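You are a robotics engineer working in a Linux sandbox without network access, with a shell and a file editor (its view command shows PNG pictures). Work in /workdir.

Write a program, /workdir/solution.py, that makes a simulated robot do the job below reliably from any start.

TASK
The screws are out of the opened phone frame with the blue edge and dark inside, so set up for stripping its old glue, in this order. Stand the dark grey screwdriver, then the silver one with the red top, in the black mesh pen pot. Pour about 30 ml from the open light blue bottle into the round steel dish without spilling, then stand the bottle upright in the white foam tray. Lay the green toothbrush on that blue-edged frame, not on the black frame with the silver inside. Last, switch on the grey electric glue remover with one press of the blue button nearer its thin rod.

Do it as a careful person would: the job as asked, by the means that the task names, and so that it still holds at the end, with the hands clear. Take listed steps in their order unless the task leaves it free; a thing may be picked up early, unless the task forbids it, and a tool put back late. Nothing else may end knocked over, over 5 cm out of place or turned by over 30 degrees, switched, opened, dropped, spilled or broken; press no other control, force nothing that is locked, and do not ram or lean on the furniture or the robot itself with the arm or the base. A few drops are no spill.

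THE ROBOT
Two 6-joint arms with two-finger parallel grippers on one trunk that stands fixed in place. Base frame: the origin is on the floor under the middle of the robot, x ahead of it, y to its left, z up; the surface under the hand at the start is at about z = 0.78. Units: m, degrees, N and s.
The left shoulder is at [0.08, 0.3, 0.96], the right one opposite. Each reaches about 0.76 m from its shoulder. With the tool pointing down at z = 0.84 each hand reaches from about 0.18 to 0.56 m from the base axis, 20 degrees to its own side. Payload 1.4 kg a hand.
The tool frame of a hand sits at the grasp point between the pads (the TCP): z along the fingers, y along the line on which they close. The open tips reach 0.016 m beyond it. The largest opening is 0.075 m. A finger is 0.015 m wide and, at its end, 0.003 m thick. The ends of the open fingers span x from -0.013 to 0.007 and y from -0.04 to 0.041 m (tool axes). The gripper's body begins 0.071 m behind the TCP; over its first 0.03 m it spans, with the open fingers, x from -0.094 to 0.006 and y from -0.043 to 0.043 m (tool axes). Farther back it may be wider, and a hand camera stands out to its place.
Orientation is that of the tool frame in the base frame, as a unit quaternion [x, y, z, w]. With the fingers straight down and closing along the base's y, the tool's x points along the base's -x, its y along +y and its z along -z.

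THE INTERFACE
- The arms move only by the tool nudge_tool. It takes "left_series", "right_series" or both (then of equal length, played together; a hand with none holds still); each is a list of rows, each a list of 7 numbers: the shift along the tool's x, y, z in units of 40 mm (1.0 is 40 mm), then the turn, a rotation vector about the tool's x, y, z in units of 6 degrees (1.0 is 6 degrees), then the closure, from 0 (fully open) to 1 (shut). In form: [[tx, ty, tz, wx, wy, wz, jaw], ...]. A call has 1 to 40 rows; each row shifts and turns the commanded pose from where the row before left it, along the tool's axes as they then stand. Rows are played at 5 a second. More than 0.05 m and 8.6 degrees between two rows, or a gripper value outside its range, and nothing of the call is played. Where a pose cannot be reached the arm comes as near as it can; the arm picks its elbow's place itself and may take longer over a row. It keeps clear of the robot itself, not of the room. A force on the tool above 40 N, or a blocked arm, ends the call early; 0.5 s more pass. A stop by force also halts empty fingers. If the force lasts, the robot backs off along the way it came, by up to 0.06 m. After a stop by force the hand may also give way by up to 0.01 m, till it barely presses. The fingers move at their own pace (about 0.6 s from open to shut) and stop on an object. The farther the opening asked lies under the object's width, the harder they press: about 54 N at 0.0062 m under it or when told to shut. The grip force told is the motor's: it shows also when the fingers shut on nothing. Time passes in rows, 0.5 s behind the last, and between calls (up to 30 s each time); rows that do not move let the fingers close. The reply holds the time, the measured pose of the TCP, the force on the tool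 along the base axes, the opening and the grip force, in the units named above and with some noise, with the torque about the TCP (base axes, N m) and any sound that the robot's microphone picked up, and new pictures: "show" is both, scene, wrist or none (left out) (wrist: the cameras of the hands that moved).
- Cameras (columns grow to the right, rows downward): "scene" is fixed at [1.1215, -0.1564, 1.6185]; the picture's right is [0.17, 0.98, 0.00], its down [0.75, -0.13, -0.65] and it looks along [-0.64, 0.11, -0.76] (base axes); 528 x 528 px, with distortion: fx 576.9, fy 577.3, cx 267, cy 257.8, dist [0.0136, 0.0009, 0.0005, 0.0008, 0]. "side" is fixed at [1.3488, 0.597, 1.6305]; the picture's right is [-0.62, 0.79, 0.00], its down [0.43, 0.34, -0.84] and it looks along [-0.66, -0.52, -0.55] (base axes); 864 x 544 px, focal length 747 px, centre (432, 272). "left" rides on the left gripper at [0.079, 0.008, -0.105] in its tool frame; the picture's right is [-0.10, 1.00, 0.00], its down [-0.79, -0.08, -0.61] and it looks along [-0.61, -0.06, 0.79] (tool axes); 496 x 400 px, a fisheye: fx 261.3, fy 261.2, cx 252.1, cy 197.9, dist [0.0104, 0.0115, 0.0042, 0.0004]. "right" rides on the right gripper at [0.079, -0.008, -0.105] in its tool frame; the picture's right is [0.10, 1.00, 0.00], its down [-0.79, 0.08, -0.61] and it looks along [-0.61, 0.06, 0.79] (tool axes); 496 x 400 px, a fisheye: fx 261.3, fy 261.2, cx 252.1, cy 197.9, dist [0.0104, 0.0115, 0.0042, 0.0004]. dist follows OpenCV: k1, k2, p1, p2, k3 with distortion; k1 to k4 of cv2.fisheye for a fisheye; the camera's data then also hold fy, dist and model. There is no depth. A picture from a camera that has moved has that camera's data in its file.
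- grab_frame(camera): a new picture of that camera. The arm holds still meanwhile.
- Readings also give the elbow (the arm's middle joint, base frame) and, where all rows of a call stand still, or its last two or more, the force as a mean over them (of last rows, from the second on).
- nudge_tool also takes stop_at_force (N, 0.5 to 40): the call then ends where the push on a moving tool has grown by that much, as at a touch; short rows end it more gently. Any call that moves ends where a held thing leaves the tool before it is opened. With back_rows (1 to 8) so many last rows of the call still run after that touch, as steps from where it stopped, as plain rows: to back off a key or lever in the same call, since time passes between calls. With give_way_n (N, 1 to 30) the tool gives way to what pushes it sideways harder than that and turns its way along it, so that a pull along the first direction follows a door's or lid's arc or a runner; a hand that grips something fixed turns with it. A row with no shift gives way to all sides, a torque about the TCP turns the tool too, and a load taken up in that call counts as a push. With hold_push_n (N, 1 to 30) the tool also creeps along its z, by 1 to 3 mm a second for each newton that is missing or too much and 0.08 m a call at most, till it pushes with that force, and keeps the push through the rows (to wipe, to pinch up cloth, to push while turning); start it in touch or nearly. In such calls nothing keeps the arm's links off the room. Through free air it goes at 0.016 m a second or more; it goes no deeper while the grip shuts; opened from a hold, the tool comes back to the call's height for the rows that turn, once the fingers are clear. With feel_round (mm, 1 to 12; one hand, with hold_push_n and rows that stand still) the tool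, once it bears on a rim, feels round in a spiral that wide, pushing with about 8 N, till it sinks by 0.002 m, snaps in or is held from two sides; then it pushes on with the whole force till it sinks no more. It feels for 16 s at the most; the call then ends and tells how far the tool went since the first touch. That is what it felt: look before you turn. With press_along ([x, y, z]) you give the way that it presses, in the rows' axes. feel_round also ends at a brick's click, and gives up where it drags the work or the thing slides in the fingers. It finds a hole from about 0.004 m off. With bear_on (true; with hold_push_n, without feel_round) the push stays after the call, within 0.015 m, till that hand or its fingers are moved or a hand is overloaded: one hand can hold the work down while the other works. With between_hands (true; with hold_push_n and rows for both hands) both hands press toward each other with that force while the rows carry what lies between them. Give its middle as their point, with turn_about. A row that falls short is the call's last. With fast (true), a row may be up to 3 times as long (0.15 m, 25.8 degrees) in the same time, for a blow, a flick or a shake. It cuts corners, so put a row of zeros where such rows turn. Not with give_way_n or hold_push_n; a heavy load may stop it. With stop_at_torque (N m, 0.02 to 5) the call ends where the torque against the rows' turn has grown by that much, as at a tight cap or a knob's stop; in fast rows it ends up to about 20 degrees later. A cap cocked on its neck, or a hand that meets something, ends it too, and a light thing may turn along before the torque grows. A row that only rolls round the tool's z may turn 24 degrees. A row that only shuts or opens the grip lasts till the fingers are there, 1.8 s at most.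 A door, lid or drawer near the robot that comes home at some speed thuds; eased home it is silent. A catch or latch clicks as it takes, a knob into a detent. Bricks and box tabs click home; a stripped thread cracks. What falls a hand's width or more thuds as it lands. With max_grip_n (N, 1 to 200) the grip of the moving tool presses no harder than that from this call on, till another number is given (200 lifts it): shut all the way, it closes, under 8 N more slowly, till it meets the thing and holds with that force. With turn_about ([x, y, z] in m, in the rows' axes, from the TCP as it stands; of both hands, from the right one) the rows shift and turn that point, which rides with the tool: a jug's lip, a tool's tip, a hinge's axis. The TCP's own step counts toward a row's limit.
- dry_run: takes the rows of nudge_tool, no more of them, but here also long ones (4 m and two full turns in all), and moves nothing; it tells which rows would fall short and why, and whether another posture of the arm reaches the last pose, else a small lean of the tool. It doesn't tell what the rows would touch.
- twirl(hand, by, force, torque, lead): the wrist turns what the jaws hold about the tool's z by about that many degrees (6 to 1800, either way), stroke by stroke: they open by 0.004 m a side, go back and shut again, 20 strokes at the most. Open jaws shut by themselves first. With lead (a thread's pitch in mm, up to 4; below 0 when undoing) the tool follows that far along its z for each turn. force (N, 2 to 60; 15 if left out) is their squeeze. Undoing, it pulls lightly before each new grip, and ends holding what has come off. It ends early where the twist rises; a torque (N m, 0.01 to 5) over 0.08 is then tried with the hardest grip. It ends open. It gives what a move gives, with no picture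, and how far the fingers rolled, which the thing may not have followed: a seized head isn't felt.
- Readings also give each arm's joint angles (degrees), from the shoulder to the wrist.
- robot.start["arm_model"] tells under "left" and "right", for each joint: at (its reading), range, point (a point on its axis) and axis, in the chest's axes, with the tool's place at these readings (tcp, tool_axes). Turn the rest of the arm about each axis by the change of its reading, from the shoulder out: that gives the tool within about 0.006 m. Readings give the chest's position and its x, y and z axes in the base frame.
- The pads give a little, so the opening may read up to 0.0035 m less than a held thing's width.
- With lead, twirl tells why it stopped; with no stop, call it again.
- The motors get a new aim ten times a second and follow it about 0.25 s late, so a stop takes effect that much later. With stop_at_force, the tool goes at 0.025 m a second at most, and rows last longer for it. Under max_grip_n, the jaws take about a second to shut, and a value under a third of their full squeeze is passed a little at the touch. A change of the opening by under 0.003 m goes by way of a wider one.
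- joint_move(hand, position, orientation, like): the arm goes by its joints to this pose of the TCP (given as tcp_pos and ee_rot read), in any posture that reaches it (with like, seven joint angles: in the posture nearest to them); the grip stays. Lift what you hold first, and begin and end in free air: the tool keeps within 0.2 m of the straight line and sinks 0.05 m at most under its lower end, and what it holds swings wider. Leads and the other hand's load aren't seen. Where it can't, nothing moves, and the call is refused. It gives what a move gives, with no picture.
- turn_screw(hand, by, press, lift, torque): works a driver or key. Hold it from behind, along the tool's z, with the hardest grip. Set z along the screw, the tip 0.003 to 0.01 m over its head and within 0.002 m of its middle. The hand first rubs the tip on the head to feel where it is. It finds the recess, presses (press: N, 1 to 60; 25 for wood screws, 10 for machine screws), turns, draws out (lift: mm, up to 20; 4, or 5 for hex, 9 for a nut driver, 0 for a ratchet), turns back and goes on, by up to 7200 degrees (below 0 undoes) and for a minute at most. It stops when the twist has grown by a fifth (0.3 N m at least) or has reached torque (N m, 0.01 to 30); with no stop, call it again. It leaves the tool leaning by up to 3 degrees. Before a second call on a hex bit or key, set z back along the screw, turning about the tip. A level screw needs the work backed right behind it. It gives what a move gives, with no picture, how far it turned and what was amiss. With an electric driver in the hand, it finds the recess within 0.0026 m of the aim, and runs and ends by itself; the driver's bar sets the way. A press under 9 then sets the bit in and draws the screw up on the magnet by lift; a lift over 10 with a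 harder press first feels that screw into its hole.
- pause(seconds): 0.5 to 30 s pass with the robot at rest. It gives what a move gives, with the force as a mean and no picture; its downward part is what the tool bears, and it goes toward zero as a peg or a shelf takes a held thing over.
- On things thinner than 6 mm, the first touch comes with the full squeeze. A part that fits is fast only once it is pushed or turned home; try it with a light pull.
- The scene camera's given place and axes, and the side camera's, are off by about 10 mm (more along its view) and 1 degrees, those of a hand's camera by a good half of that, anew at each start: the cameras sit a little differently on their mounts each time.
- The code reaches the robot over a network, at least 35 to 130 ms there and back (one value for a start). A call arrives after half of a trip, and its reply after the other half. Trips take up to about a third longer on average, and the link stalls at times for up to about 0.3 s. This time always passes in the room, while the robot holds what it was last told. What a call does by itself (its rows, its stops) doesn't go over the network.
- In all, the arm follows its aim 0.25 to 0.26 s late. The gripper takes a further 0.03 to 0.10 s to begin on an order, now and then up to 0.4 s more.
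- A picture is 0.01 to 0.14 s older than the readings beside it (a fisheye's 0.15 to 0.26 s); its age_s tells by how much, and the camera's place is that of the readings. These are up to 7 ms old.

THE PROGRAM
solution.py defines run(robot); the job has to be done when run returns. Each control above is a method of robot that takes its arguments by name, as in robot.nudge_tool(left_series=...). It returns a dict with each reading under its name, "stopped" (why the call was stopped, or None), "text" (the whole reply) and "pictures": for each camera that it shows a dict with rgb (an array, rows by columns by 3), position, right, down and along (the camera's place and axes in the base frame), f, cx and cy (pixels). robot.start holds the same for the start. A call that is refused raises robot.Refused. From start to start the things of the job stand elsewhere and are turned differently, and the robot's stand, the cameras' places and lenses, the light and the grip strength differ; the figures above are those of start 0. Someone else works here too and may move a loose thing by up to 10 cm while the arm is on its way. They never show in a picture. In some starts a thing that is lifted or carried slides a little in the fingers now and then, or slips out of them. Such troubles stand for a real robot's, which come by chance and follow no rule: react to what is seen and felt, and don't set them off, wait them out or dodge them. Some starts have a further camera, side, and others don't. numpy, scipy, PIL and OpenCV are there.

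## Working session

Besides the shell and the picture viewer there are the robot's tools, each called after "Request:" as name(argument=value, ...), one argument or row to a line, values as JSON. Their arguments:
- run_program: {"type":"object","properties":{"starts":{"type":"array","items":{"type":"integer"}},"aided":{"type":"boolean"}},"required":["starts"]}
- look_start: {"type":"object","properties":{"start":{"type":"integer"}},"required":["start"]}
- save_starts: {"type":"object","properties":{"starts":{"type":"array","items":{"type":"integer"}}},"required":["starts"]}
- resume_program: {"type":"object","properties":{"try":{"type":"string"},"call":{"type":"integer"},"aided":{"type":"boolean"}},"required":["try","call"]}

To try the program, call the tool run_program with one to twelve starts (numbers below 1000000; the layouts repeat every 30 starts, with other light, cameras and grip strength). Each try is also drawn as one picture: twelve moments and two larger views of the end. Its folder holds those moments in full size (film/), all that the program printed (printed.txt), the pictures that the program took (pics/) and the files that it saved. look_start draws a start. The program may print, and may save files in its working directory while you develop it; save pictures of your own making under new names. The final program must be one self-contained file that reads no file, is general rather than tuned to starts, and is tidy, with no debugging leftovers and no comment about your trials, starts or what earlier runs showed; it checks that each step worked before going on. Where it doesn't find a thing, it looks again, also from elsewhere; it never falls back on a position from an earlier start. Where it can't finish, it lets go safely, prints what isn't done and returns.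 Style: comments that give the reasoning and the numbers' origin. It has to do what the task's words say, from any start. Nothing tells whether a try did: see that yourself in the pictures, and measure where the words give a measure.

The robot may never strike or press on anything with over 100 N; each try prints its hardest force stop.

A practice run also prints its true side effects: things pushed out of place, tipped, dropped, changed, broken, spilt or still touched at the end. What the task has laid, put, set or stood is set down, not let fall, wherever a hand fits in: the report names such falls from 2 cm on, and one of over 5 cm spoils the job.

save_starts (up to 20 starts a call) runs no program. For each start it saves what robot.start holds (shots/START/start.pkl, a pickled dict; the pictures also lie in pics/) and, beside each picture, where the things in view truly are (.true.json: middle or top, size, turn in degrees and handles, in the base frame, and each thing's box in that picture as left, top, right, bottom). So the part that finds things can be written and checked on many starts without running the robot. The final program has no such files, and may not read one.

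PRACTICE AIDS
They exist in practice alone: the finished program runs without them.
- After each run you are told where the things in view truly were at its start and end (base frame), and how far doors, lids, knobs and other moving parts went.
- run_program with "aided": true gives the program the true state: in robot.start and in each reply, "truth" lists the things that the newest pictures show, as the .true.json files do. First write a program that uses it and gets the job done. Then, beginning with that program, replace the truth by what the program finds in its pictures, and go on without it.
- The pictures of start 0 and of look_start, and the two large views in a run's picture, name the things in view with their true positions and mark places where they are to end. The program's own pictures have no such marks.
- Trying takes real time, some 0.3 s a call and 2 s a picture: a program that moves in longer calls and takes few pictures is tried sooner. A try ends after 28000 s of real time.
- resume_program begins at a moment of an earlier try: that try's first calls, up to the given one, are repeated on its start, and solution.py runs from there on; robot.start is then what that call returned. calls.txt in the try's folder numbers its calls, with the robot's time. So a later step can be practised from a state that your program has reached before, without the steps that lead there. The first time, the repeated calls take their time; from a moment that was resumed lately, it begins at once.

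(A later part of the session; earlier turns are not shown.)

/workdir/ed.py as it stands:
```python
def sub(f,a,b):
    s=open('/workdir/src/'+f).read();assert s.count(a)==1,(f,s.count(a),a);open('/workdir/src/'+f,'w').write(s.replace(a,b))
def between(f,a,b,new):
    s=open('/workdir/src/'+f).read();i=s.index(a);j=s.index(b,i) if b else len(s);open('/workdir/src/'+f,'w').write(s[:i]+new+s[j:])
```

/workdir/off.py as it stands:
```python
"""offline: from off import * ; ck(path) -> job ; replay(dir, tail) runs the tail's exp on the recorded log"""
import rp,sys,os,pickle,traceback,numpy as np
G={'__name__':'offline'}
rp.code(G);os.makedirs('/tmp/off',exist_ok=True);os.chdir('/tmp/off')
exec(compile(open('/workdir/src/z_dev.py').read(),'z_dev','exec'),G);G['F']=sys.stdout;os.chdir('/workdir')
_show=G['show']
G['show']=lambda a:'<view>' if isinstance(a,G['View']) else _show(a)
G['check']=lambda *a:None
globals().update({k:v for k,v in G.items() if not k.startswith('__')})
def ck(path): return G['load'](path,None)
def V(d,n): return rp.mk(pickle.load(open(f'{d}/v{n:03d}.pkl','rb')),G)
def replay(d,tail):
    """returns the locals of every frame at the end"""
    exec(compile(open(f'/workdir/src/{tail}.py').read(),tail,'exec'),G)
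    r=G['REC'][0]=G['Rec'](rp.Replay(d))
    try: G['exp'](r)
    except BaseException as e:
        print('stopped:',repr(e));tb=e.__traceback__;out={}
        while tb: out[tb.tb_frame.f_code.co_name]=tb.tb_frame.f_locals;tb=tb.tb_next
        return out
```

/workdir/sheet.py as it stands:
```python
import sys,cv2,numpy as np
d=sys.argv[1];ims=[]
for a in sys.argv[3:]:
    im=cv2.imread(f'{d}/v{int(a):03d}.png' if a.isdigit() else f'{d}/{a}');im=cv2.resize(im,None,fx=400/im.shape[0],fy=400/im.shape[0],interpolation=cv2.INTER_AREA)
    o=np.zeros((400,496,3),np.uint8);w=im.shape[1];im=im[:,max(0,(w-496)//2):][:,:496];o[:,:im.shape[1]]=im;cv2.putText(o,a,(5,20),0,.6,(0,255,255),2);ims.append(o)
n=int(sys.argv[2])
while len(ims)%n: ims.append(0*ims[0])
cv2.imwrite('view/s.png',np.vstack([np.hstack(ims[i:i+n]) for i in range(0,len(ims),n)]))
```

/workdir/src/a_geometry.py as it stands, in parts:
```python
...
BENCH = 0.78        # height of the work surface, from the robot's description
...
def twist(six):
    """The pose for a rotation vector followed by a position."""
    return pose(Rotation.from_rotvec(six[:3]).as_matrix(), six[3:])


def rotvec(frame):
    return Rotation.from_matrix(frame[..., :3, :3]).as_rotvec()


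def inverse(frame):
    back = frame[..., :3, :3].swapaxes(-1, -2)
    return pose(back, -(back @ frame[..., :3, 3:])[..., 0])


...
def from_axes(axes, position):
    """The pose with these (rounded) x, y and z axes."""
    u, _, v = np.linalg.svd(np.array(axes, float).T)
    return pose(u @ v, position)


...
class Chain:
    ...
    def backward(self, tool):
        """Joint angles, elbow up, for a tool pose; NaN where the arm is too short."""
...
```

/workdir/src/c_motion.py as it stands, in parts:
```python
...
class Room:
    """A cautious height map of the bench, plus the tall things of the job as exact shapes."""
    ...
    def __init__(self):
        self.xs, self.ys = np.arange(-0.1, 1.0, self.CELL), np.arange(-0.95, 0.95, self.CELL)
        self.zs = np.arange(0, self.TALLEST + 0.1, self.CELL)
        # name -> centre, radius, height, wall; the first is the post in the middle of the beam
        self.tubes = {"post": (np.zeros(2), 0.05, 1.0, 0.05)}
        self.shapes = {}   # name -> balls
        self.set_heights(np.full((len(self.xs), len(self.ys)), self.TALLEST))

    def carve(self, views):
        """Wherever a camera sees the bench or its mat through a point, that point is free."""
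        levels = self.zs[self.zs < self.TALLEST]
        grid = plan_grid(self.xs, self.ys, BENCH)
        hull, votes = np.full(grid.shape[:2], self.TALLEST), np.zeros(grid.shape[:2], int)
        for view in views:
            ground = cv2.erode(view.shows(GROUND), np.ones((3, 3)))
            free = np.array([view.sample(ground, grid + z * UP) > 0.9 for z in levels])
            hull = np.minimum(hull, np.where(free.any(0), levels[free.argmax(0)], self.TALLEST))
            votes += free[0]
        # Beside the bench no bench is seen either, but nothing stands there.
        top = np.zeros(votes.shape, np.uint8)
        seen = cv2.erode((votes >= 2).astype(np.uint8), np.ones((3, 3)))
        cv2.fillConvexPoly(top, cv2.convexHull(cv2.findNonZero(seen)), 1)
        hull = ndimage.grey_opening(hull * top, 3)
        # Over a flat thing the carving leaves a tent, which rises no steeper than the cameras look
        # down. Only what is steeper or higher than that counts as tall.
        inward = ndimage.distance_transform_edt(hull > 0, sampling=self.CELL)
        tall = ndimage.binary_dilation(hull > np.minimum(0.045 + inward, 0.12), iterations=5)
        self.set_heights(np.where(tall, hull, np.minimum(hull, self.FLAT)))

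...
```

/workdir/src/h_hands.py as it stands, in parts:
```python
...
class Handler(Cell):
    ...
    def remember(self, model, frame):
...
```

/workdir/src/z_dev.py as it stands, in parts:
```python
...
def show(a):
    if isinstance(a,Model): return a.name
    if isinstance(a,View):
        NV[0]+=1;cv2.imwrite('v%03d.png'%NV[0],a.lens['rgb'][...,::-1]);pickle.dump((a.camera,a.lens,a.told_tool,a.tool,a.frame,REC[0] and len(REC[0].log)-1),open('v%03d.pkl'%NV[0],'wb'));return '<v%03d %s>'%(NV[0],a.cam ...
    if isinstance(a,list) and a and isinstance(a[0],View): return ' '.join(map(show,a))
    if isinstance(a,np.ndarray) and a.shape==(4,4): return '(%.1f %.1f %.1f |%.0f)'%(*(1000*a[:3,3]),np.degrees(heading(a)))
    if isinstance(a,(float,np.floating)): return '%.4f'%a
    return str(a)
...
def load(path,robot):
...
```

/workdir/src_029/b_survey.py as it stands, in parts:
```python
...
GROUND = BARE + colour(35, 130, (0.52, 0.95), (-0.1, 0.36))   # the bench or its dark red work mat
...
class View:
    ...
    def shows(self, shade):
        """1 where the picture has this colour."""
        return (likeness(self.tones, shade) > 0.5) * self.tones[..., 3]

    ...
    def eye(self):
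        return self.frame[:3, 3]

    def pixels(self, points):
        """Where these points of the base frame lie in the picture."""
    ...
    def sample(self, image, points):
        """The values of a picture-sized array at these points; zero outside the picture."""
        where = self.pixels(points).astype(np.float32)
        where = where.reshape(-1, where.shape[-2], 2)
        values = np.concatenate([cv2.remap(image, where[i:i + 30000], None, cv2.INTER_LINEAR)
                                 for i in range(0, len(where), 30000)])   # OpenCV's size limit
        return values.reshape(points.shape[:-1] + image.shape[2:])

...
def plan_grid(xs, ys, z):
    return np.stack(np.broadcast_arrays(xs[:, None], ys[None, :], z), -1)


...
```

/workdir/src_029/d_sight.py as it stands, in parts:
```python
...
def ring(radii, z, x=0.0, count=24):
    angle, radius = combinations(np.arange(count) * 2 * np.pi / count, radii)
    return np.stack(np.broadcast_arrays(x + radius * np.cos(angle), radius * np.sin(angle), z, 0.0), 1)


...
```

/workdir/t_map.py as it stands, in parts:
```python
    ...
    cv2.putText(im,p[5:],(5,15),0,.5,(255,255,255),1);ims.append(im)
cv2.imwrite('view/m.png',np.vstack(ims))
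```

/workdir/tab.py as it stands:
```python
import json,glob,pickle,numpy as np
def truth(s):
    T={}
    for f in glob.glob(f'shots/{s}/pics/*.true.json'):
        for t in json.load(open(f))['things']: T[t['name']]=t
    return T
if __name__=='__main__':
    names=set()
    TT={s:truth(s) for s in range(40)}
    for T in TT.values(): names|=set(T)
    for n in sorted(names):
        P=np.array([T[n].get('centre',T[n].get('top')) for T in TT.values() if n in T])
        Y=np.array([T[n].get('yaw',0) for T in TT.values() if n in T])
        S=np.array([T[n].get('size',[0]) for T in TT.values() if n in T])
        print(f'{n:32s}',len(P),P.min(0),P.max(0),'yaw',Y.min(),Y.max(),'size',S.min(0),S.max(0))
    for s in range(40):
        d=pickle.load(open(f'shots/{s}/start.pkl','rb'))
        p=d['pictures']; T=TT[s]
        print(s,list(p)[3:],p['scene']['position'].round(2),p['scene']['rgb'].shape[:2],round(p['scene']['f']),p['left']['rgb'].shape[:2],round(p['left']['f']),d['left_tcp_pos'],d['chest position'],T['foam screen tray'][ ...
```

View /workdir/view/s.png

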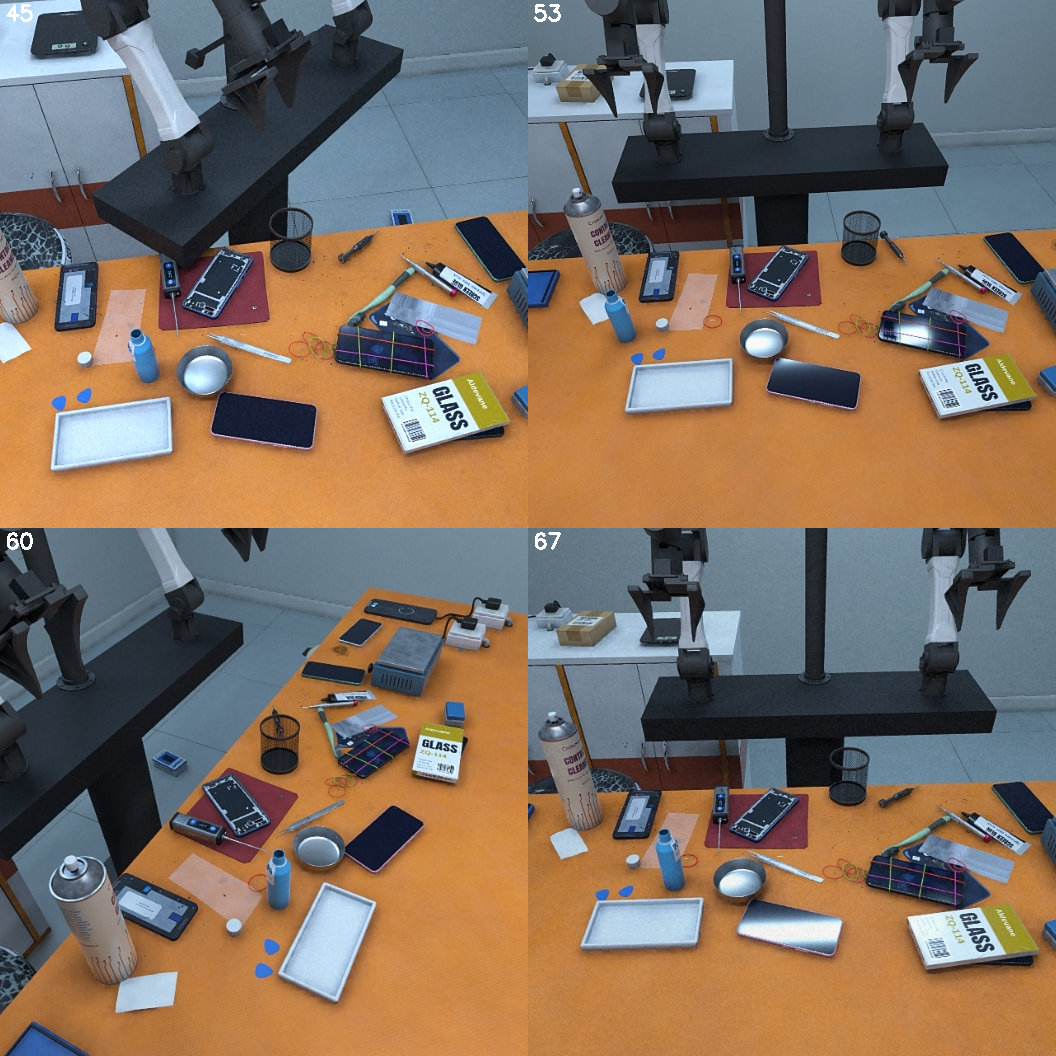

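```bash
cd /workdir; python3 - <<'E'
import glob,re,os
best={}
for f in sorted(glob.glob('runs/*/ck_2.pkl')):
    s=int(re.search(r'start(\d+)',f).group(1));best.setdefault(s%30,[]).append(f.split('/')[1])
for k in sorted(best): print(k,best[k][-3:])
E
cat t_plan.py; df -h /workdir | tail -1
```

```text
0 ['028_start30', '030_start60']
1 ['023_start1', '028_start31']
2 ['023_start2', '027_start2', '030_start62']
3 ['025_start3']
4 ['025_start4']
5 ['020_start5', '023_start5', '028_start35']
6 ['024_start6', '028_start36']
7 ['025_start7', '030_start67']
8 ['025_start8']
9 ['027_start9', '030_start69']
10 ['025_start10']
11 ['024_start11', '028_start41']
12 ['024_start12', '028_start42']
13 ['028_start43']
14 ['024_start14', '028_start44']
15 ['027_start15', '029_start45', '030_start45']
16 ['024_start16', '029_start46']
17 ['025_start17']
18 ['025_start18']
19 ['027_start19']
20 ['025_start20', '030_start80']
21 ['029_start51']
22 ['027_start22']
23 ['029_start53', '030_start53']
24 ['029_start54']
25 ['029_start55']
26 ['027_start26']
27 ['027_start27', '029_start57', '030_start87']
28 ['029_start58']
29 ['027_start29']
import rp,sys,time,numpy as np,tab,mock,pickle
g=rp.code(globals())
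QUIET=[True]
def note(*a):
    if not QUIET[0]: print('   ',*[x.name if isinstance(x,Model) else np.round(x,2) if not isinstance(x,str) else x for x in a])
def truth_places(s):
    T=tab.truth(s);out={}
    for m,n,off,dy in ((GREY_DRIVER,'grey precision screwdriver',0,0),(SILVER_DRIVER,'silver precision screwdriver',-.069,0),(TOOTHBRUSH,'cleaning toothbrush',0,0),(POT,'pen pot',0,0),(BOTTLE,'alcohol bottle',0,0),(DISH,'steel screw dish',0,0),(TRAY,'foam screen tray',0,0),(FRAME,'blue phone frame',0,90)):
        t=T[n];y=np.radians(t['yaw']+dy);c=t.get('centre',t.get('top'))
        out[m]=m.lying(c[0]+off*np.cos(y),c[1]+off*np.sin(y),y)
    return out
def setup(s):
    j=Job(mock.Mock(s,globals()));h=np.load('runs/012_start0/h.npy');T0,T=tab.truth(0)['blue phone frame']['centre'],tab.truth(s)['blue phone frame']['centre']
    h[(np.hypot(j.room.xs[:,None]-.62,j.room.ys+.29)<.07)]=0;h[(np.hypot(j.room.xs[:,None]-.47,j.room.ys-.026)<.06)]=0
    if s%30==15:
        X=np.stack(np.broadcast_arrays(j.room.xs[:,None]-T[0],j.room.ys-T[1]),-1)@turn('z',np.pi/4)[:2,:2].T+T0[:2]
        h=ndimage.map_coordinates(h,np.moveaxis((X-[j.room.xs[0],j.room.ys[0]])/.008,-1,0),order=0)
    else: h=ndimage.shift(h,(np.array(T)-T0)[:2]/.008,order=0)
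    j.room.set_heights(h)
    for m,f in truth_places(s).items(): j.remember(m,f)
    for a in j.arms.values(): a.drive([a.chain.backward(a.rest)])
    pics=j.robot.start['pictures'];j.watch=lambda:[View('scene',pics['scene'])]
    return j
def fake_take(j,arm,tool,m,opening):
    j.park(arm.other);arm.opening=max(opening,.05);arm.travel(tool@shift(z=-.06));arm.opening=opening;arm.line(tool);arm.grip(GRASPS[m].width);arm.carry(m,inverse(tool)@j.places[m]);j.room.tubes.pop(m.name,None)
    arm.line(shift(z=.075 if m is BOTTLE else .04)@arm.tool)
def fake_put(j,arm,way):
    m=arm.thing;nu=j.plan_way(arm,way,None);run=way[0](*nu)@inverse(arm.hold);arm.travel(run[0]);arm.line(run[-1]);arm.grip(release_width(m));arm.carry(None)
    for t in withdrawal(m,run): arm.line(t)
    return way[0](*nu)[-1]
def slim(j,m,way,out):
    pl=j.places;op=GRASPS[m].width+.015
    v,arm,tool,_=j.plan_grasp(m,GRASPS[m],pl[m][None],[way],op);out.append('%s %s %.2f'%(m.name[:4],arm.side[0],v))
    if v<j.ROOMY and m is not TOOTHBRUSH:
        b,a2,t2,w=j.turning_plan(m,pl[m],[way],op);out.append('(turn %.2f)'%b)
        if b>v+.1:
            fake_take(j,a2,t2,m,op);j.remember(m,fake_put(j,a2,onto_bench(w[None])));j.park(a2);out.append('at %.2f %.2f %d'%(*pl[m][:2,3],np.degrees(heading(pl[m]))))
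            v,arm,tool,_=j.plan_grasp(m,GRASPS[m],pl[m][None],[way],op);out.append('%s %.2f'%(arm.side[0],v))
    fake_take(j,arm,tool,m,op);f=fake_put(j,arm,way)
    if m is not TOOTHBRUSH:
        d=np.arctan2(-f[1,0],-f[0,0]);j.potted[m]=pose(position=-pl[POT][:3,3])@standing(pl[POT],m,d,.45,0,.025,0);j.remember(POT,pl[POT])
    j.park(arm)
def bottle(j,out):
    pl=j.places;ways=[over_dish(pl[DISH]),into_tray(pl[TRAY])]
    v,arm,tool,_=j.plan_grasp(BOTTLE,GRASPS[BOTTLE],pl[BOTTLE][None],ways,FULL_OPEN);out.append('bott %s %.2f'%(arm.side[0],v))
    fake_take(j,arm,tool,BOTTLE,FULL_OPEN);P=pl[DISH][:3,3]+.01*UP
    look=j.viewpoint([arm],P,.92,.08,far=.17)[1];eye=apply(look,np.array([[.079,0,-.105]]))[0];out.append('look %.2f az %d tilt %d'%(np.linalg.norm(eye-P),np.degrees(np.arctan2(*(eye-P)[1::-1])),np.degrees(np.arccos((look@arm.hold)[2,2]))))
    arm.travel(look);n0=len(j.robot.trace);nu=j.plan_way(arm,ways[0],None);fr=ways[0][0];arm.travel(fr(*nu)[0]@inverse(arm.hold));out.append('rows %d'%(len(j.robot.trace)-n0))
    q=arm.chain.backward(fr(*nu,np.arange(50,100,4))@inverse(arm.hold));out.append('slack %.2f jump %.2f'%(arm.slack(q).min(),abs(np.diff(q,axis=0)).max()))
    arm.travel(look);j.remember(BOTTLE,fake_put(j,arm,ways[1]));j.park(arm)
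if __name__=='__main__':
  for s in map(int,sys.argv[1:]):
    j=setup(s);pl=j.places;t=time.time();out=[]
    for f in (lambda:slim(j,GREY_DRIVER,into_pot(pl[POT],GREY_DRIVER),out),lambda:slim(j,SILVER_DRIVER,into_pot(pl[POT],SILVER_DRIVER),out),lambda:bottle(j,out),lambda:slim(j,TOOTHBRUSH,onto_frame(pl[FRAME]),out)):
        try: f()
        except Setback as e:
            out.append('!! %s'%e)
            for a in j.arms.values(): a.carry(None);a.drive([a.chain.backward(a.rest)])
        out.append('|')
    print(s,*out,'%.0fs'%(time.time()-t),flush=True)
/dev/vda        252G   21G   61G  26% /
```

```bash
cd /workdir; cat > t_edge.py <<'E'
from off import *
import tab
ims=[]
for p in sys.argv[1:]:
    job=ck('runs/%s/ck_2.pkl'%p);R=job.room;views=[v for v in job.survey.views if v.camera!='side']
    grid=plan_grid(R.xs,R.ys,BENCH);votes=0;sight=0
    for v in views:
        g=cv2.erode(v.shows(GROUND),np.ones((3,3)));votes=votes+(v.sample(g,grid)>.9);sight=sight+(v.sample(v.usable,grid)>.9)*((grid-v.eye)@v.frame[:3,2]>0)
    im=np.zeros(votes.shape+(3,),np.uint8);im[sight==1]=(60,60,60);im[sight>1]=(120,120,120);im[votes==1]=(0,90,160);im[votes>1]=(0,160,255)
    seen=cv2.erode((votes>=2).astype(np.uint8),np.ones((3,3)));H=cv2.convexHull(cv2.findNonZero(seen))
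    im=cv2.resize(im,None,fx=2,fy=2,interpolation=cv2.INTER_NEAREST);cv2.polylines(im,[H*2],True,(0,255,0))
    cv2.circle(im,(int(.95/.004),int(.1/.004)),4,(255,255,255),-1)
    cv2.putText(im,p,(5,15),0,.5,(255,255,255),1);ims.append(im)
while len(ims)%2: ims.append(0*ims[0])
cv2.imwrite('view/m.png',np.vstack([np.hstack(ims[i:i+2]) for i in range(0,len(ims),2)]))
E
python3 t_edge.py 030_start45 030_start60 025_start3 025_start4 028_start36 030_start67 028_start44 030_start53
```

```text
(no output)
```

View /workdir/view/m.png

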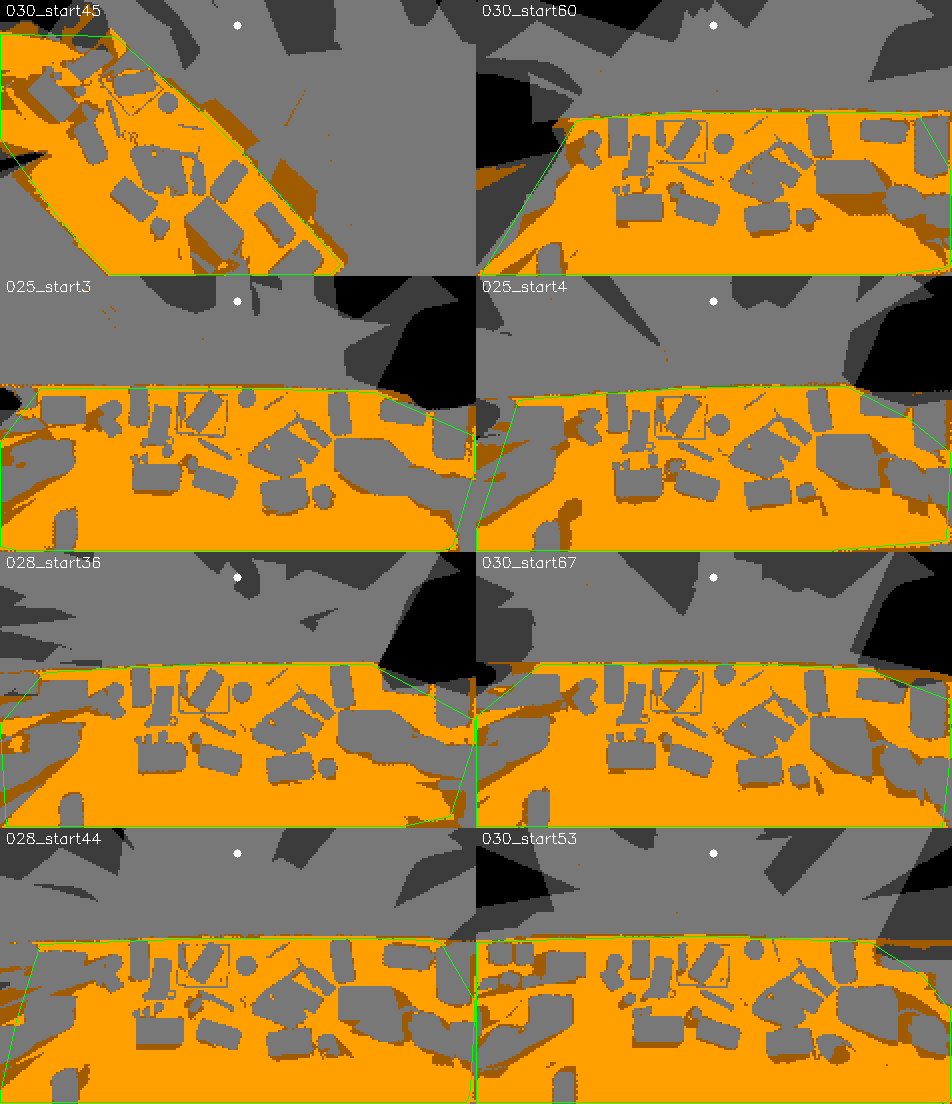

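```bash
cd /workdir; cp -r src src_030; PYTHONPATH=. python3 - <<'E'
from ed import *
between('src/c_motion.py','        # Beside the bench no bench is seen either','        # Over a flat thing the carving','''        # Beside the bench no bench is seen either, but nothing stands there. So the robot's side of the
        # bench's near edge is free, and beyond that edge all counts as taken that has not been seen to be free.
        seen, ways = grid[ndimage.binary_erosion(votes >= 2, np.ones((3, 3)))], ring(1.0, 0.0, count=360)[:, :3]
        edge = (seen @ ways.T).min(0)
        hull = ndimage.grey_opening(hull * (grid @ ways[edge.argmax()] >= edge.max()), 3)
''')
sub('src/c_motion.py','np.arange(-0.1, 1.0, self.CELL), np.arange(-0.95','np.arange(-0.26, 1.0, self.CELL), np.arange(-0.95')
E
sed -n '/def carve/,/def set_heights/p' src/c_motion.py; cat ed.py
cat > t_edge2.py <<'E'
from off import *
ims=[]
for p in sys.argv[1:]:
    job=ck('runs/%s/ck_2.pkl'%p);old=job.room.heights.copy();R=Room();R.carve([v for v in job.survey.views if v.camera!='side']);job.room=R
    for m,f in job.places.items(): job.remember(m,f)
    old=np.pad(old,((len(R.xs)-len(old),0),(0,0)))
    for h in (old,R.heights):
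        im=cv2.resize(cv2.applyColorMap((h/.26*255).astype(np.uint8),cv2.COLORMAP_JET),None,fx=1.5,fy=1.5,interpolation=cv2.INTER_NEAREST)
        for m,f in job.places.items(): cv2.circle(im,(int((f[1,3]+.95)/.008*1.5),int((f[0,3]+.26)/.008*1.5)),2,(255,255,255),-1)
        cv2.putText(im,p,(130,15),0,.45,(255,255,255),1);ims.append(im)
while len(ims)%4: ims.append(0*ims[0])
cv2.imwrite('view/m.png',np.vstack([np.hstack(ims[i:i+4]) for i in range(0,len(ims),4)]))
E
python3 t_edge2.py 030_start45 029_start45 027_start15 030_start60 025_start3 025_start4 028_start36 030_start67
```

```text
    def carve(self, views):
        """Wherever a camera sees the bench or its mat through a point, that point is free."""
        levels = self.zs[self.zs < self.TALLEST]
        grid = plan_grid(self.xs, self.ys, BENCH)
        hull, votes = np.full(grid.shape[:2], self.TALLEST), np.zeros(grid.shape[:2], int)
        for view in views:
            ground = cv2.erode(view.shows(GROUND), np.ones((3, 3)))
            free = np.array([view.sample(ground, grid + z * UP) > 0.9 for z in levels])
            hull = np.minimum(hull, np.where(free.any(0), levels[free.argmax(0)], self.TALLEST))
            votes += free[0]
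        # Beside the bench no bench is seen either, but nothing stands there.
        top = np.zeros(votes.shape, np.uint8)
        seen = cv2.erode((votes >= 2).astype(np.uint8), np.ones((3, 3)))
        cv2.fillConvexPoly(top, cv2.convexHull(cv2.findNonZero(seen)), 1)
        hull = ndimage.grey_opening(hull * top, 3)
        # Over a flat thing the carving leaves a tent, which rises no steeper than the cameras look
        # down. Only what is steeper or higher than that counts as tall.
        inward = ndimage.distance_transform_edt(hull > 0, sampling=self.CELL)
        tall = ndimage.binary_dilation(hull > np.minimum(0.045 + inward, 0.12), iterations=5)
        self.set_heights(np.where(tall, hull, np.minimum(hull, self.FLAT)))

    def set_heights(self, heights):
def sub(f,a,b):
    s=open('/workdir/src/'+f).read();assert s.count(a)==1,(f,s.count(a),a);open('/workdir/src/'+f,'w').write(s.replace(a,b))
def between(f,a,b,new):
    s=open('/workdir/src/'+f).read();i=s.index(a);j=s.index(b,i) if b else len(s);open('/workdir/src/'+f,'w').write(s[:i]+new+s[j:])Traceback (most recent call last):
  File "<stdin>", line 2, in <module>
  File "/workdir/ed.py", line 4, in between
    s=open('/workdir/src/'+f).read();i=s.index(a);j=s.index(b,i) if b else len(s);open('/workdir/src/'+f,'w').write(s[:i]+new+s[j:])
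      ~~~~^^^^^^^^^^^^^^^^^^^
FileNotFoundError: [Errno 2] No such file or directory: '/workdir/src/src/c_motion.py'
```

View /workdir/view/m.png

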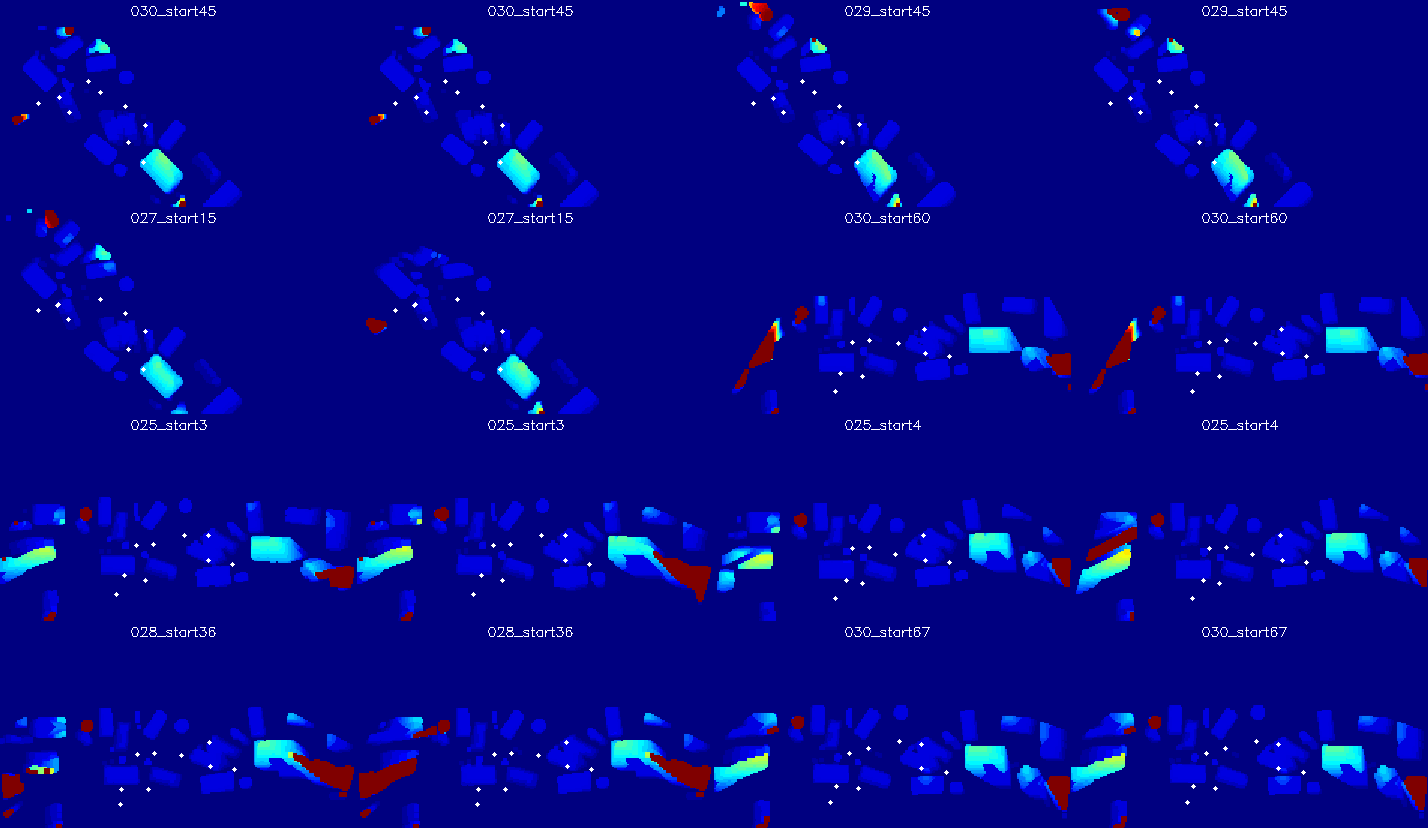

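```bash
cd /workdir; PYTHONPATH=. python3 - <<'E'
from ed import *
between('c_motion.py','        # Beside the bench no bench is seen either','        # Over a flat thing the carving','''        # Beside the bench no bench is seen either, but nothing stands there. So the robot's side of the
        # bench's near edge is free, and beyond that edge all counts as taken that has not been seen to be free.
        seen, ways = grid[ndimage.binary_erosion(votes >= 2, np.ones((3, 3)))], ring(1.0, 0.0, count=360)[:, :3]
        edge = (seen @ ways.T).min(0)
        hull = ndimage.grey_opening(hull * (grid @ ways[edge.argmax()] >= edge.max()), 3)
''')
sub('c_motion.py','np.arange(-0.1, 1.0, self.CELL), np.arange(-0.95','np.arange(-0.26, 1.0, self.CELL), np.arange(-0.95')
E
python3 t_edge2.py 030_start45 029_start45 027_start15 030_start60 025_start3 025_start4 028_start36 030_start67
```

```text
(no output)
```

View /workdir/view/m.png

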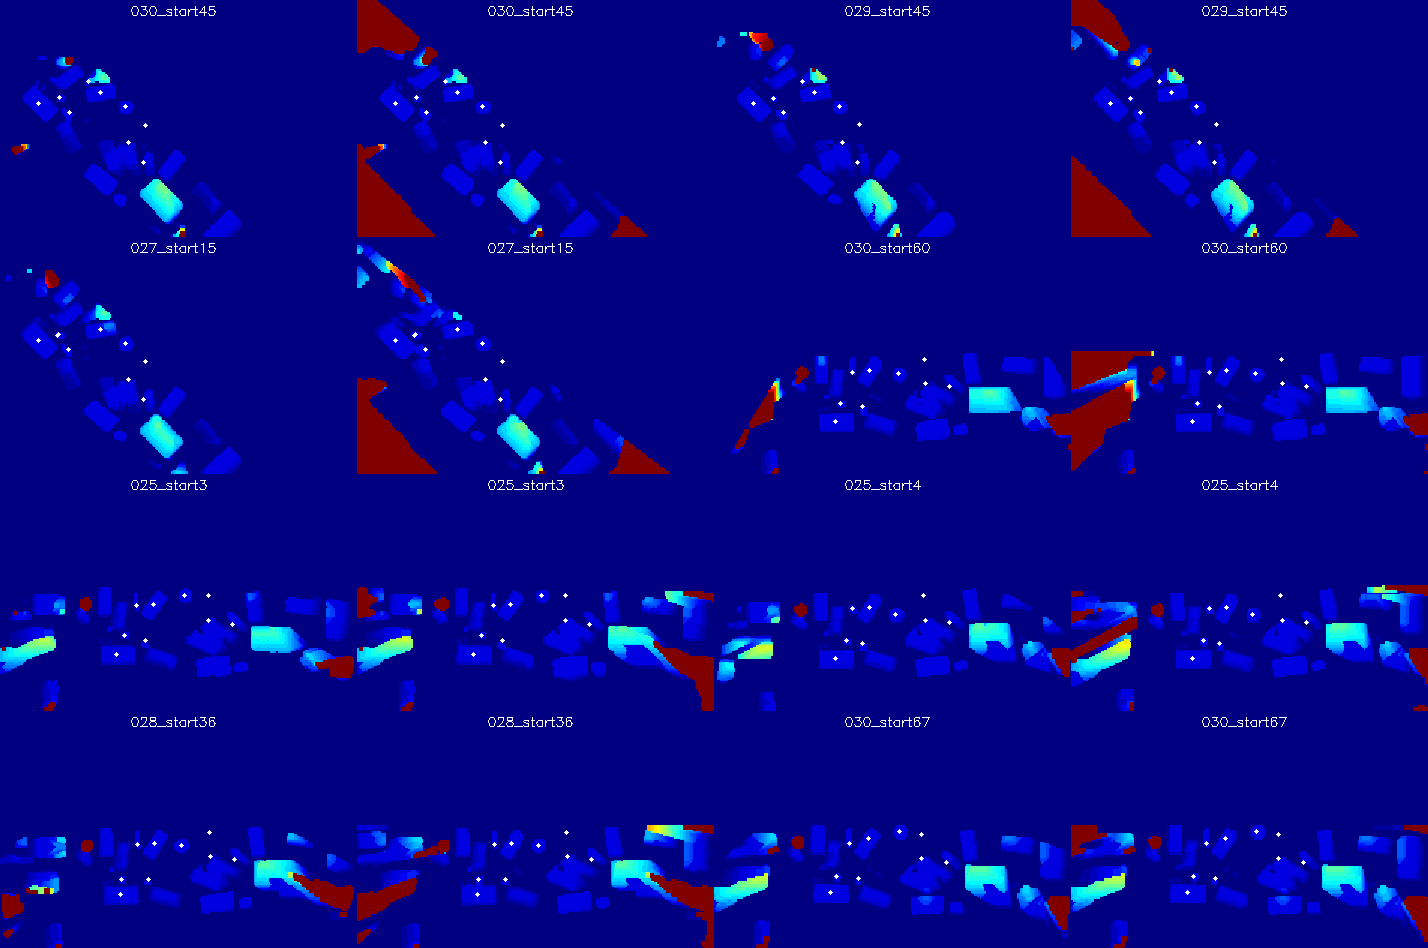

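```bash
cd /workdir; grep -n "rests\|SETBACK\|checkpoint\|truth\| put " runs/030_start53/out.txt | cut -c1-190 | tail -22; python3 t_tr7.py runs/030_start53 ck_6.pkl 218 221 left | cut -c1-200
```

```text
2:== checkpoint 2 call 35 rss 394
21:  66   73  389 put dark grey screwdriver 0.0010 0.0170 <v015 left>
25:== checkpoint 3 call 72 rss 394
45: 104   99  523 put silver screwdriver 0.0014 0.0085 <v033 left>
49:== checkpoint 4 call 110 rss 394
115:== checkpoint 5 call 192 rss 394
124: 200  126 1047 put light blue bottle 0.0053 0.0357 <v073 right>
126: 208  129 1068 rests light blue bottle 0.6851 (790.6 -237.7 784.0 |0) 0.7742 (762.3 -221.7 780.0 |-89) [0.016 0.028] <v076 right>
127: 210  132 1081 rests light blue bottle 0.7072 (641.1 -62.5 784.0 |0) 0.6633 (738.5 -349.1 780.0 |74) [0.248 0.173] <v077 right>
128: 212  135 1095 rests light blue bottle 0.7665 (633.2 -93.7 784.0 |0) 0.8617 (705.2 -219.6 780.0 |-89) [-0.127 -0.071] <v078 right>
129: 212  135 1095 SETBACK the light blue bottle is not to be seen at the white foam tray 
130: 215  136 1109 rests light blue bottle 0.8381 (708.4 -191.6 784.0 |31) 0.9162 (705.2 -221.2 780.0 |-90) [-0.03   0.003] <v079 left>
131:== checkpoint 6 call 215 rss 395
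133: 221  141 1138 SETBACK the left arm did not finish its move (held back) 
141:   [truth] cleaning toothbrush [0.528, 0.268, 0.786] -> [0.524, 0.265, 0.786] -54.0 1 call 242
154: 255  154 1239 put green toothbrush 0.0004 0.0122 <v092 left>
156: 262  156 1254 rests green toothbrush 0.8650 (430.7 -28.4 797.0 |-28) 0.8810 (432.6 -28.8 780.0 |-33) [-0.002 -0.001] <v095 right>
157:== checkpoint 7 call 262 rss 395
call 218 nudge_tool 7 [0.5, -5.5, 0.1] None []
   (399.1 -52.1 874.6 |50) [ 79. 101.  51.]  [ 58.  59.  46.  76. 113. -72.]
   (371.8 -67.5 873.0 |34) [48. 85. 56.]  [ 66.  64.  46.  81. 128. -75.]
   (341.2 -93.5 878.9 |11) [53. 57. 50.]  [ 73.  68.  46.  85. 142. -78.]
   end trail [ 0.6 -0.5  5.2] [-0.1 -0.4 -0.9  0.5 -0.6  0.7]
call 219 nudge_tool 1 [0.6, 0.0, 0.8] None ['left_mean force', 'right_mean force']
   (341.2 -93.5 878.9 |11) [53. 57. 50.]  [ 73.  68.  46.  85. 142. -78.]
   end trail [0.3 0.2 3.8] [-0.1 -0.5 -0.3  0.3 -0.5  0.6]
call 220 nudge_tool 34 [-15.7, -2.9, -2.0] None []
   (370.6 -95.7 904.0 |16) [45. 79. 74.]  [ 71.  67.  44.  82. 146. -81.]
   (434.9 -45.8 967.4 |47) [ 56. 125. 124.]  [ 61.  58.  46.  77. 146. -78.]
   (462.5 44.8 1009.0 |75) [122. 173. 123.]  [ 51.  45.  54.  77. 138. -67.]
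   (462.9 133.5 1043.0 |95) [178. 179. 118.]  [ 40.  33.  62.  77. 130. -55.]
   (439.8 211.8 1069.5 |114) [201. 196. 131.]  [ 30.  20.  69.  76. 121. -43.]
   (398.6 273.3 1089.0 |132) [213. 227. 164.]  [ 19.   7.  77.  76. 113. -31.]
   (346.7 314.0 1102.1 |152) [216. 269. 202.]  [  8.  -6.  85.  76. 104. -19.]
   (292.0 332.5 1109.3 |176) [206. 287. 235.]  [ -3. -20.  93.  75.  95.  -6.]
   (318.9 327.5 1104.4 |-160) [206. 282. 222.]  [ -9. -12.  87.  77.  88.  10.]
   (417.4 317.2 1053.2 |-142) [219. 232. 169.]  [-9. 17. 68. 81. 83. 28.]
   (489.0 307.2 963.0 |-126) [197. 138. 130.]  [-9. 43. 51. 84. 79. 45.]
   (523.3 295.8 852.9 |-109) [116.  84.  32.]  [-9. 67. 36. 87. 76. 60.]
   end trail [14.9  2.5 -1.4] [ 0.1 -0.6  0.9 -4.4  0.3 -0.2]
call 221 joint_move 0 [13.5, 2.2, -0.7] None []
```

```bash
cd /workdir; python3 sheet.py runs/030_start53 2 v076 v077 v078 v079; sed -n 116,125p runs/030_start53/out.txt | cut -c1-180
```

```text
 192  125 1021 way light blue bottle right 0.8282 [-0.025  2.1  ]
   [held] 193 err [ 2. -0.  1.] tilt 3 0.5 w 0.0357
   [held] 194 err [3. 0. 2.] tilt 3 0.4 w 0.0357
 194  125 1034 hold light blue bottle 0.0357 <v070 right> (55.7 0.0 34.9 |125)
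 194  126 1034 slide 0.6338 (0.4 0.0 -0.1 |0) -1.0813
 195  126 1036 there? white foam tray 0.9481 0.0063 <v071 right> <v072 scene>
   [held] 198 err [2. 0. 1.] tilt 1 1.3 w 0.0357
   [held] 200 err [2. 1. 1.] tilt 1 1.8 w 0.0357
 200  126 1047 put light blue bottle 0.0053 0.0357 <v073 right>
 201  126 1048 there? white foam tray 0.9117 0.0058 <v074 right> <v075 scene>[ WARN:0@0.010] global loadsave.cpp:275 findDecoder imread_('runs/030_start53/v076'): can't open/read file: check file path/integrity
Traceback (most recent call last):
  File "/workdir/sheet.py", line 4, in <module>
    im=cv2.imread(f'{d}/v{int(a):03d}.png' if a.isdigit() else f'{d}/{a}');im=cv2.resize(im,None,fx=400/im.shape[0],fy=400/im.shape[0],interpolation=cv2.INTER_AREA)
                                                                                                        ^^^^^^^^
AttributeError: 'NoneType' object has no attribute 'shape'
```

View /workdir/view/s.png

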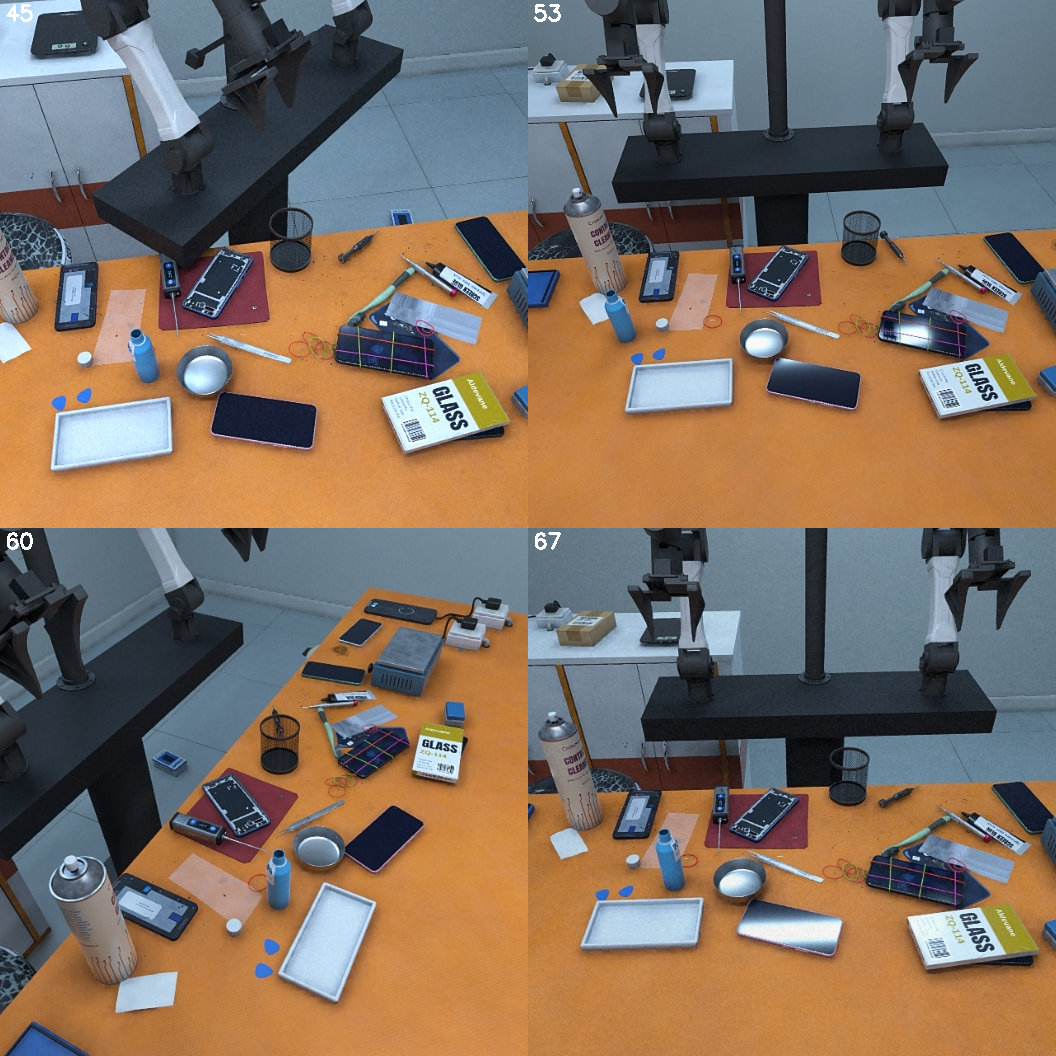

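```bash
cd /workdir; cat > t_ov2.py <<'E'
from off import *
d=sys.argv[1];ims=[]
P=np.array(eval(sys.argv[2]))
for n in map(int,sys.argv[3:]):
    v=V(d,n);im=v.lens['rgb'][...,::-1].copy()
    for u,w in v.pixels(P): cv2.circle(im,(int(u),int(w)),3,(0,0,255),-1)
    ims.append(im);print(n,v.eye.round(3))
cv2.imwrite('view/s.png',np.hstack(ims))
E
python3 t_ov2.py runs/030_start53 "[[.708,-.192,.784],[.708,-.192,.904],[.705,-.221,.78]]" 76 77 78
```

```text
76 [ 0.526 -0.033  1.039]
77 [ 0.49  -0.248  1.054]
78 [ 0.623 -0.387  1.069]
```

View /workdir/view/s.png

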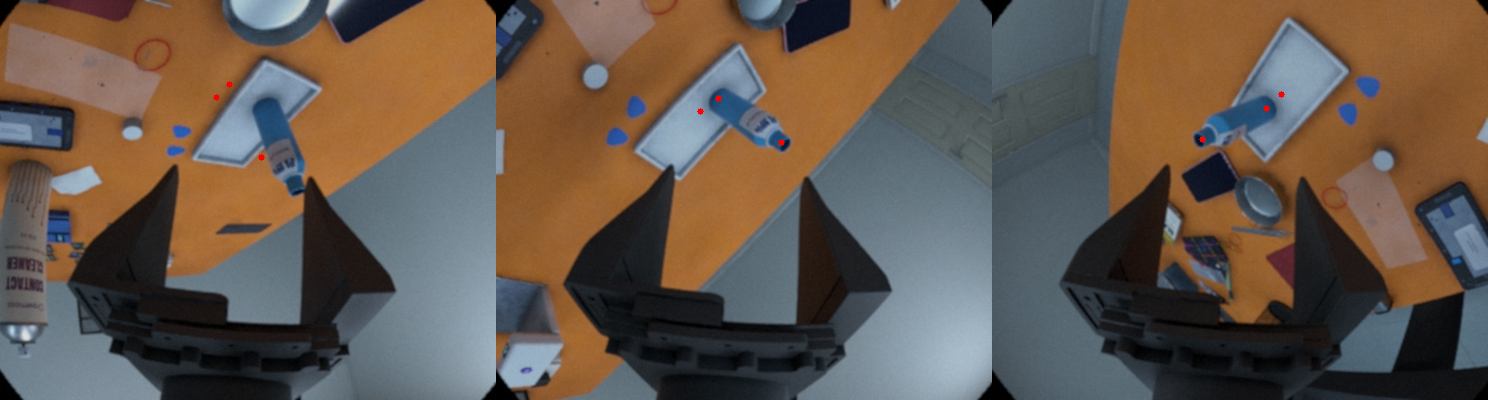

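```bash
cd /workdir; python3 t_tr7.py runs/030_start53 ck_5.pkl 207 209 right | cut -c1-200 | grep -v "^   (" ; python3 - <<'E'
from off import *
log=pickle.load(open('runs/030_start53/log.pkl','rb'))
for i in range(205,211):
    n,k,r=log[i];print(i,n,[(a,len(b) if isinstance(b,list) else b) for a,b in k.items()],r.get('time'),r.get('right_tcp_pos'),r.get('right_joint angles'))
cam,lens,tt,tool,frame,n=pickle.load(open('runs/030_start53/v076.pkl','rb'));print({k:v for k,v in lens.items() if k!='rgb'},n)
told=from_axes([lens[k] for k in ("right", "down", "along")], lens["position"]);print(show(told),show(frame),np.degrees(rotvec(inverse(told)@frame)))
for m in (77,78):
    cam,lens,tt,tool,frame,n=pickle.load(open(f'runs/030_start53/v0{m}.pkl','rb'));told=from_axes([lens[k] for k in ("right", "down", "along")], lens["position"]);print(show(told),show(frame),np.degrees(rotvec(inverse(told)@frame)))
E
```

```text
call 207 nudge_tool 11 [-10.0, -4.3, -3.2] None []
   end trail [ 4.4  1.3 11.9] [-0.2  0.1 -2.1 -0.1 -0.7 -0.3]
call 208 nudge_tool 1 [-10.6, -3.9, -4.2] None ['left_mean force', 'right_mean force']
   end trail [0.7 0.4 5.7] [-0.2  0.2 -1.5  0.6 -0.8 -0.4]
call 209 nudge_tool 21 [5.2, -1.3, 1.1] None []
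   end trail [ 0.4 -3.2 -3.8] [-0.2  0.3  0.1 -0.1  0.3 -0.3]
205 nudge_tool [('right_series', 5)] 443.0 [0.6845, -0.189, 0.9306] [13.7, 48.6, 0.0, 62.0, 15.9, 108.1, 16.0]
206 nudge_tool [('right_series', 12)] 446.0 [0.2896, -0.2994, 1.1198] [-0.5, -27.1, 0.0, 97.7, 69.9, 89.3, 0.7]
207 nudge_tool [('right_series', 11)] 448.9 [0.6273, -0.1241, 1.0015] [19.5, 53.8, 0.0, 27.9, 65.4, 112.6, 80.3]
208 nudge_tool [('right_series', 1), ('show', 'wrist')] 449.6 [0.6236, -0.125, 0.9953] [19.6, 54.0, 0.0, 28.3, 66.1, 112.6, 80.3]
209 nudge_tool [('right_series', 21)] 457.8 [0.6159, -0.2596, 0.9853] [-6.8, 46.5, 0.0, 49.9, 50.1, 60.8, 41.0]
210 nudge_tool [('right_series', 1), ('show', 'wrist')] 458.5 [0.617, -0.2587, 0.9886] [-6.7, 46.4, 0.0, 49.3, 50.3, 60.8, 41.1]
{'position': array([ 0.537, -0.038,  1.042]), 'right': array([0.743, 0.523, 0.418]), 'down': array([-0.099, -0.533,  0.841]), 'along': array([ 0.662, -0.665, -0.344]), 'f': 261.3, 'cx': 252.1, 'cy': 197.9, 'fy': 261.2, 'dist': array([0.01 , 0.011, 0.004, 0.   ]), 'model': 'fisheye', 'age_s': 0.213} 208
(537.1 -38.5 1042.3 |35) (525.5 -32.7 1039.1 |35) [ 0.774 -2.067 -5.318]
(499.8 -256.4 1047.4 |63) (489.8 -248.3 1054.2 |60) [ 3.601 -3.927 -1.424]
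(635.5 -384.0 1080.9 |-146) (622.9 -386.8 1069.4 |-146) [-0.955  2.733  2.983]
```

```bash
cd /workdir; python3 - <<'E'
from off import *
from scipy.optimize import least_squares
job=ck('runs/030_start53/ck_5.pkl');d='runs/030_start53'
v=V(d,76);a,b=V(d,77),V(d,78)
def ground(view,uv,z):
    r=least_squares(lambda p:view.pixels(np.array([[*p,z]]))[0]-uv,[.7,-.2]);return np.array([*r.x,z])
P=[ground(a,np.array(uv)-[496,0],z) for uv,z in (((595,76),.795),((637,106),.78),((617,136),.78),((783,143),.904),((740,44),.794),((636,151),.794))]
uv=np.array([[132,128],[181,131],[175,151],[297,188],[265,58],[192,158]])
P=np.array(P);print(P.round(3),v.pixels(P).round(0))
f0=v.frame.copy()
def res(x): v.frame=f0@twist(x);return (v.pixels(P)-uv).ravel()
r=least_squares(res,np.zeros(6));print(np.degrees(r.x[:3]),r.x[3:],abs(r.fun).max())
ch=job.survey.chains['right'];T=v.frame@inverse(f0)@v.tool
print(np.degrees(ch.backward(T)),np.degrees(ch.backward(v.tool)),np.degrees(ch.backward(v.told_tool)),np.degrees(job.survey.offsets['right']))
E
```

```text
[[ 0.566 -0.271  0.795]
 [ 0.631 -0.268  0.78 ]
 [ 0.637 -0.31   0.78 ]
 [ 0.712 -0.191  0.904]
 [ 0.66  -0.131  0.794]
 [ 0.663 -0.308  0.794]] [[106. 119.]
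 [154. 115.]
 [149. 135.]
 [265. 157.]
 [224.  40.]
 [167. 143.]]
[ 4.439 -3.178 -5.713] [-0.015 -0.01   0.016] 2.1698416609971503
[ 18.202     nan     nan     nan 110.407  78.123] [ 20.196  54.739  27.57   70.967 113.751  79.832] [ 19.572  53.997  28.333  66.18  112.633  80.255] [ 0.621  0.757 -0.755  4.774  1.132 -0.433]
```

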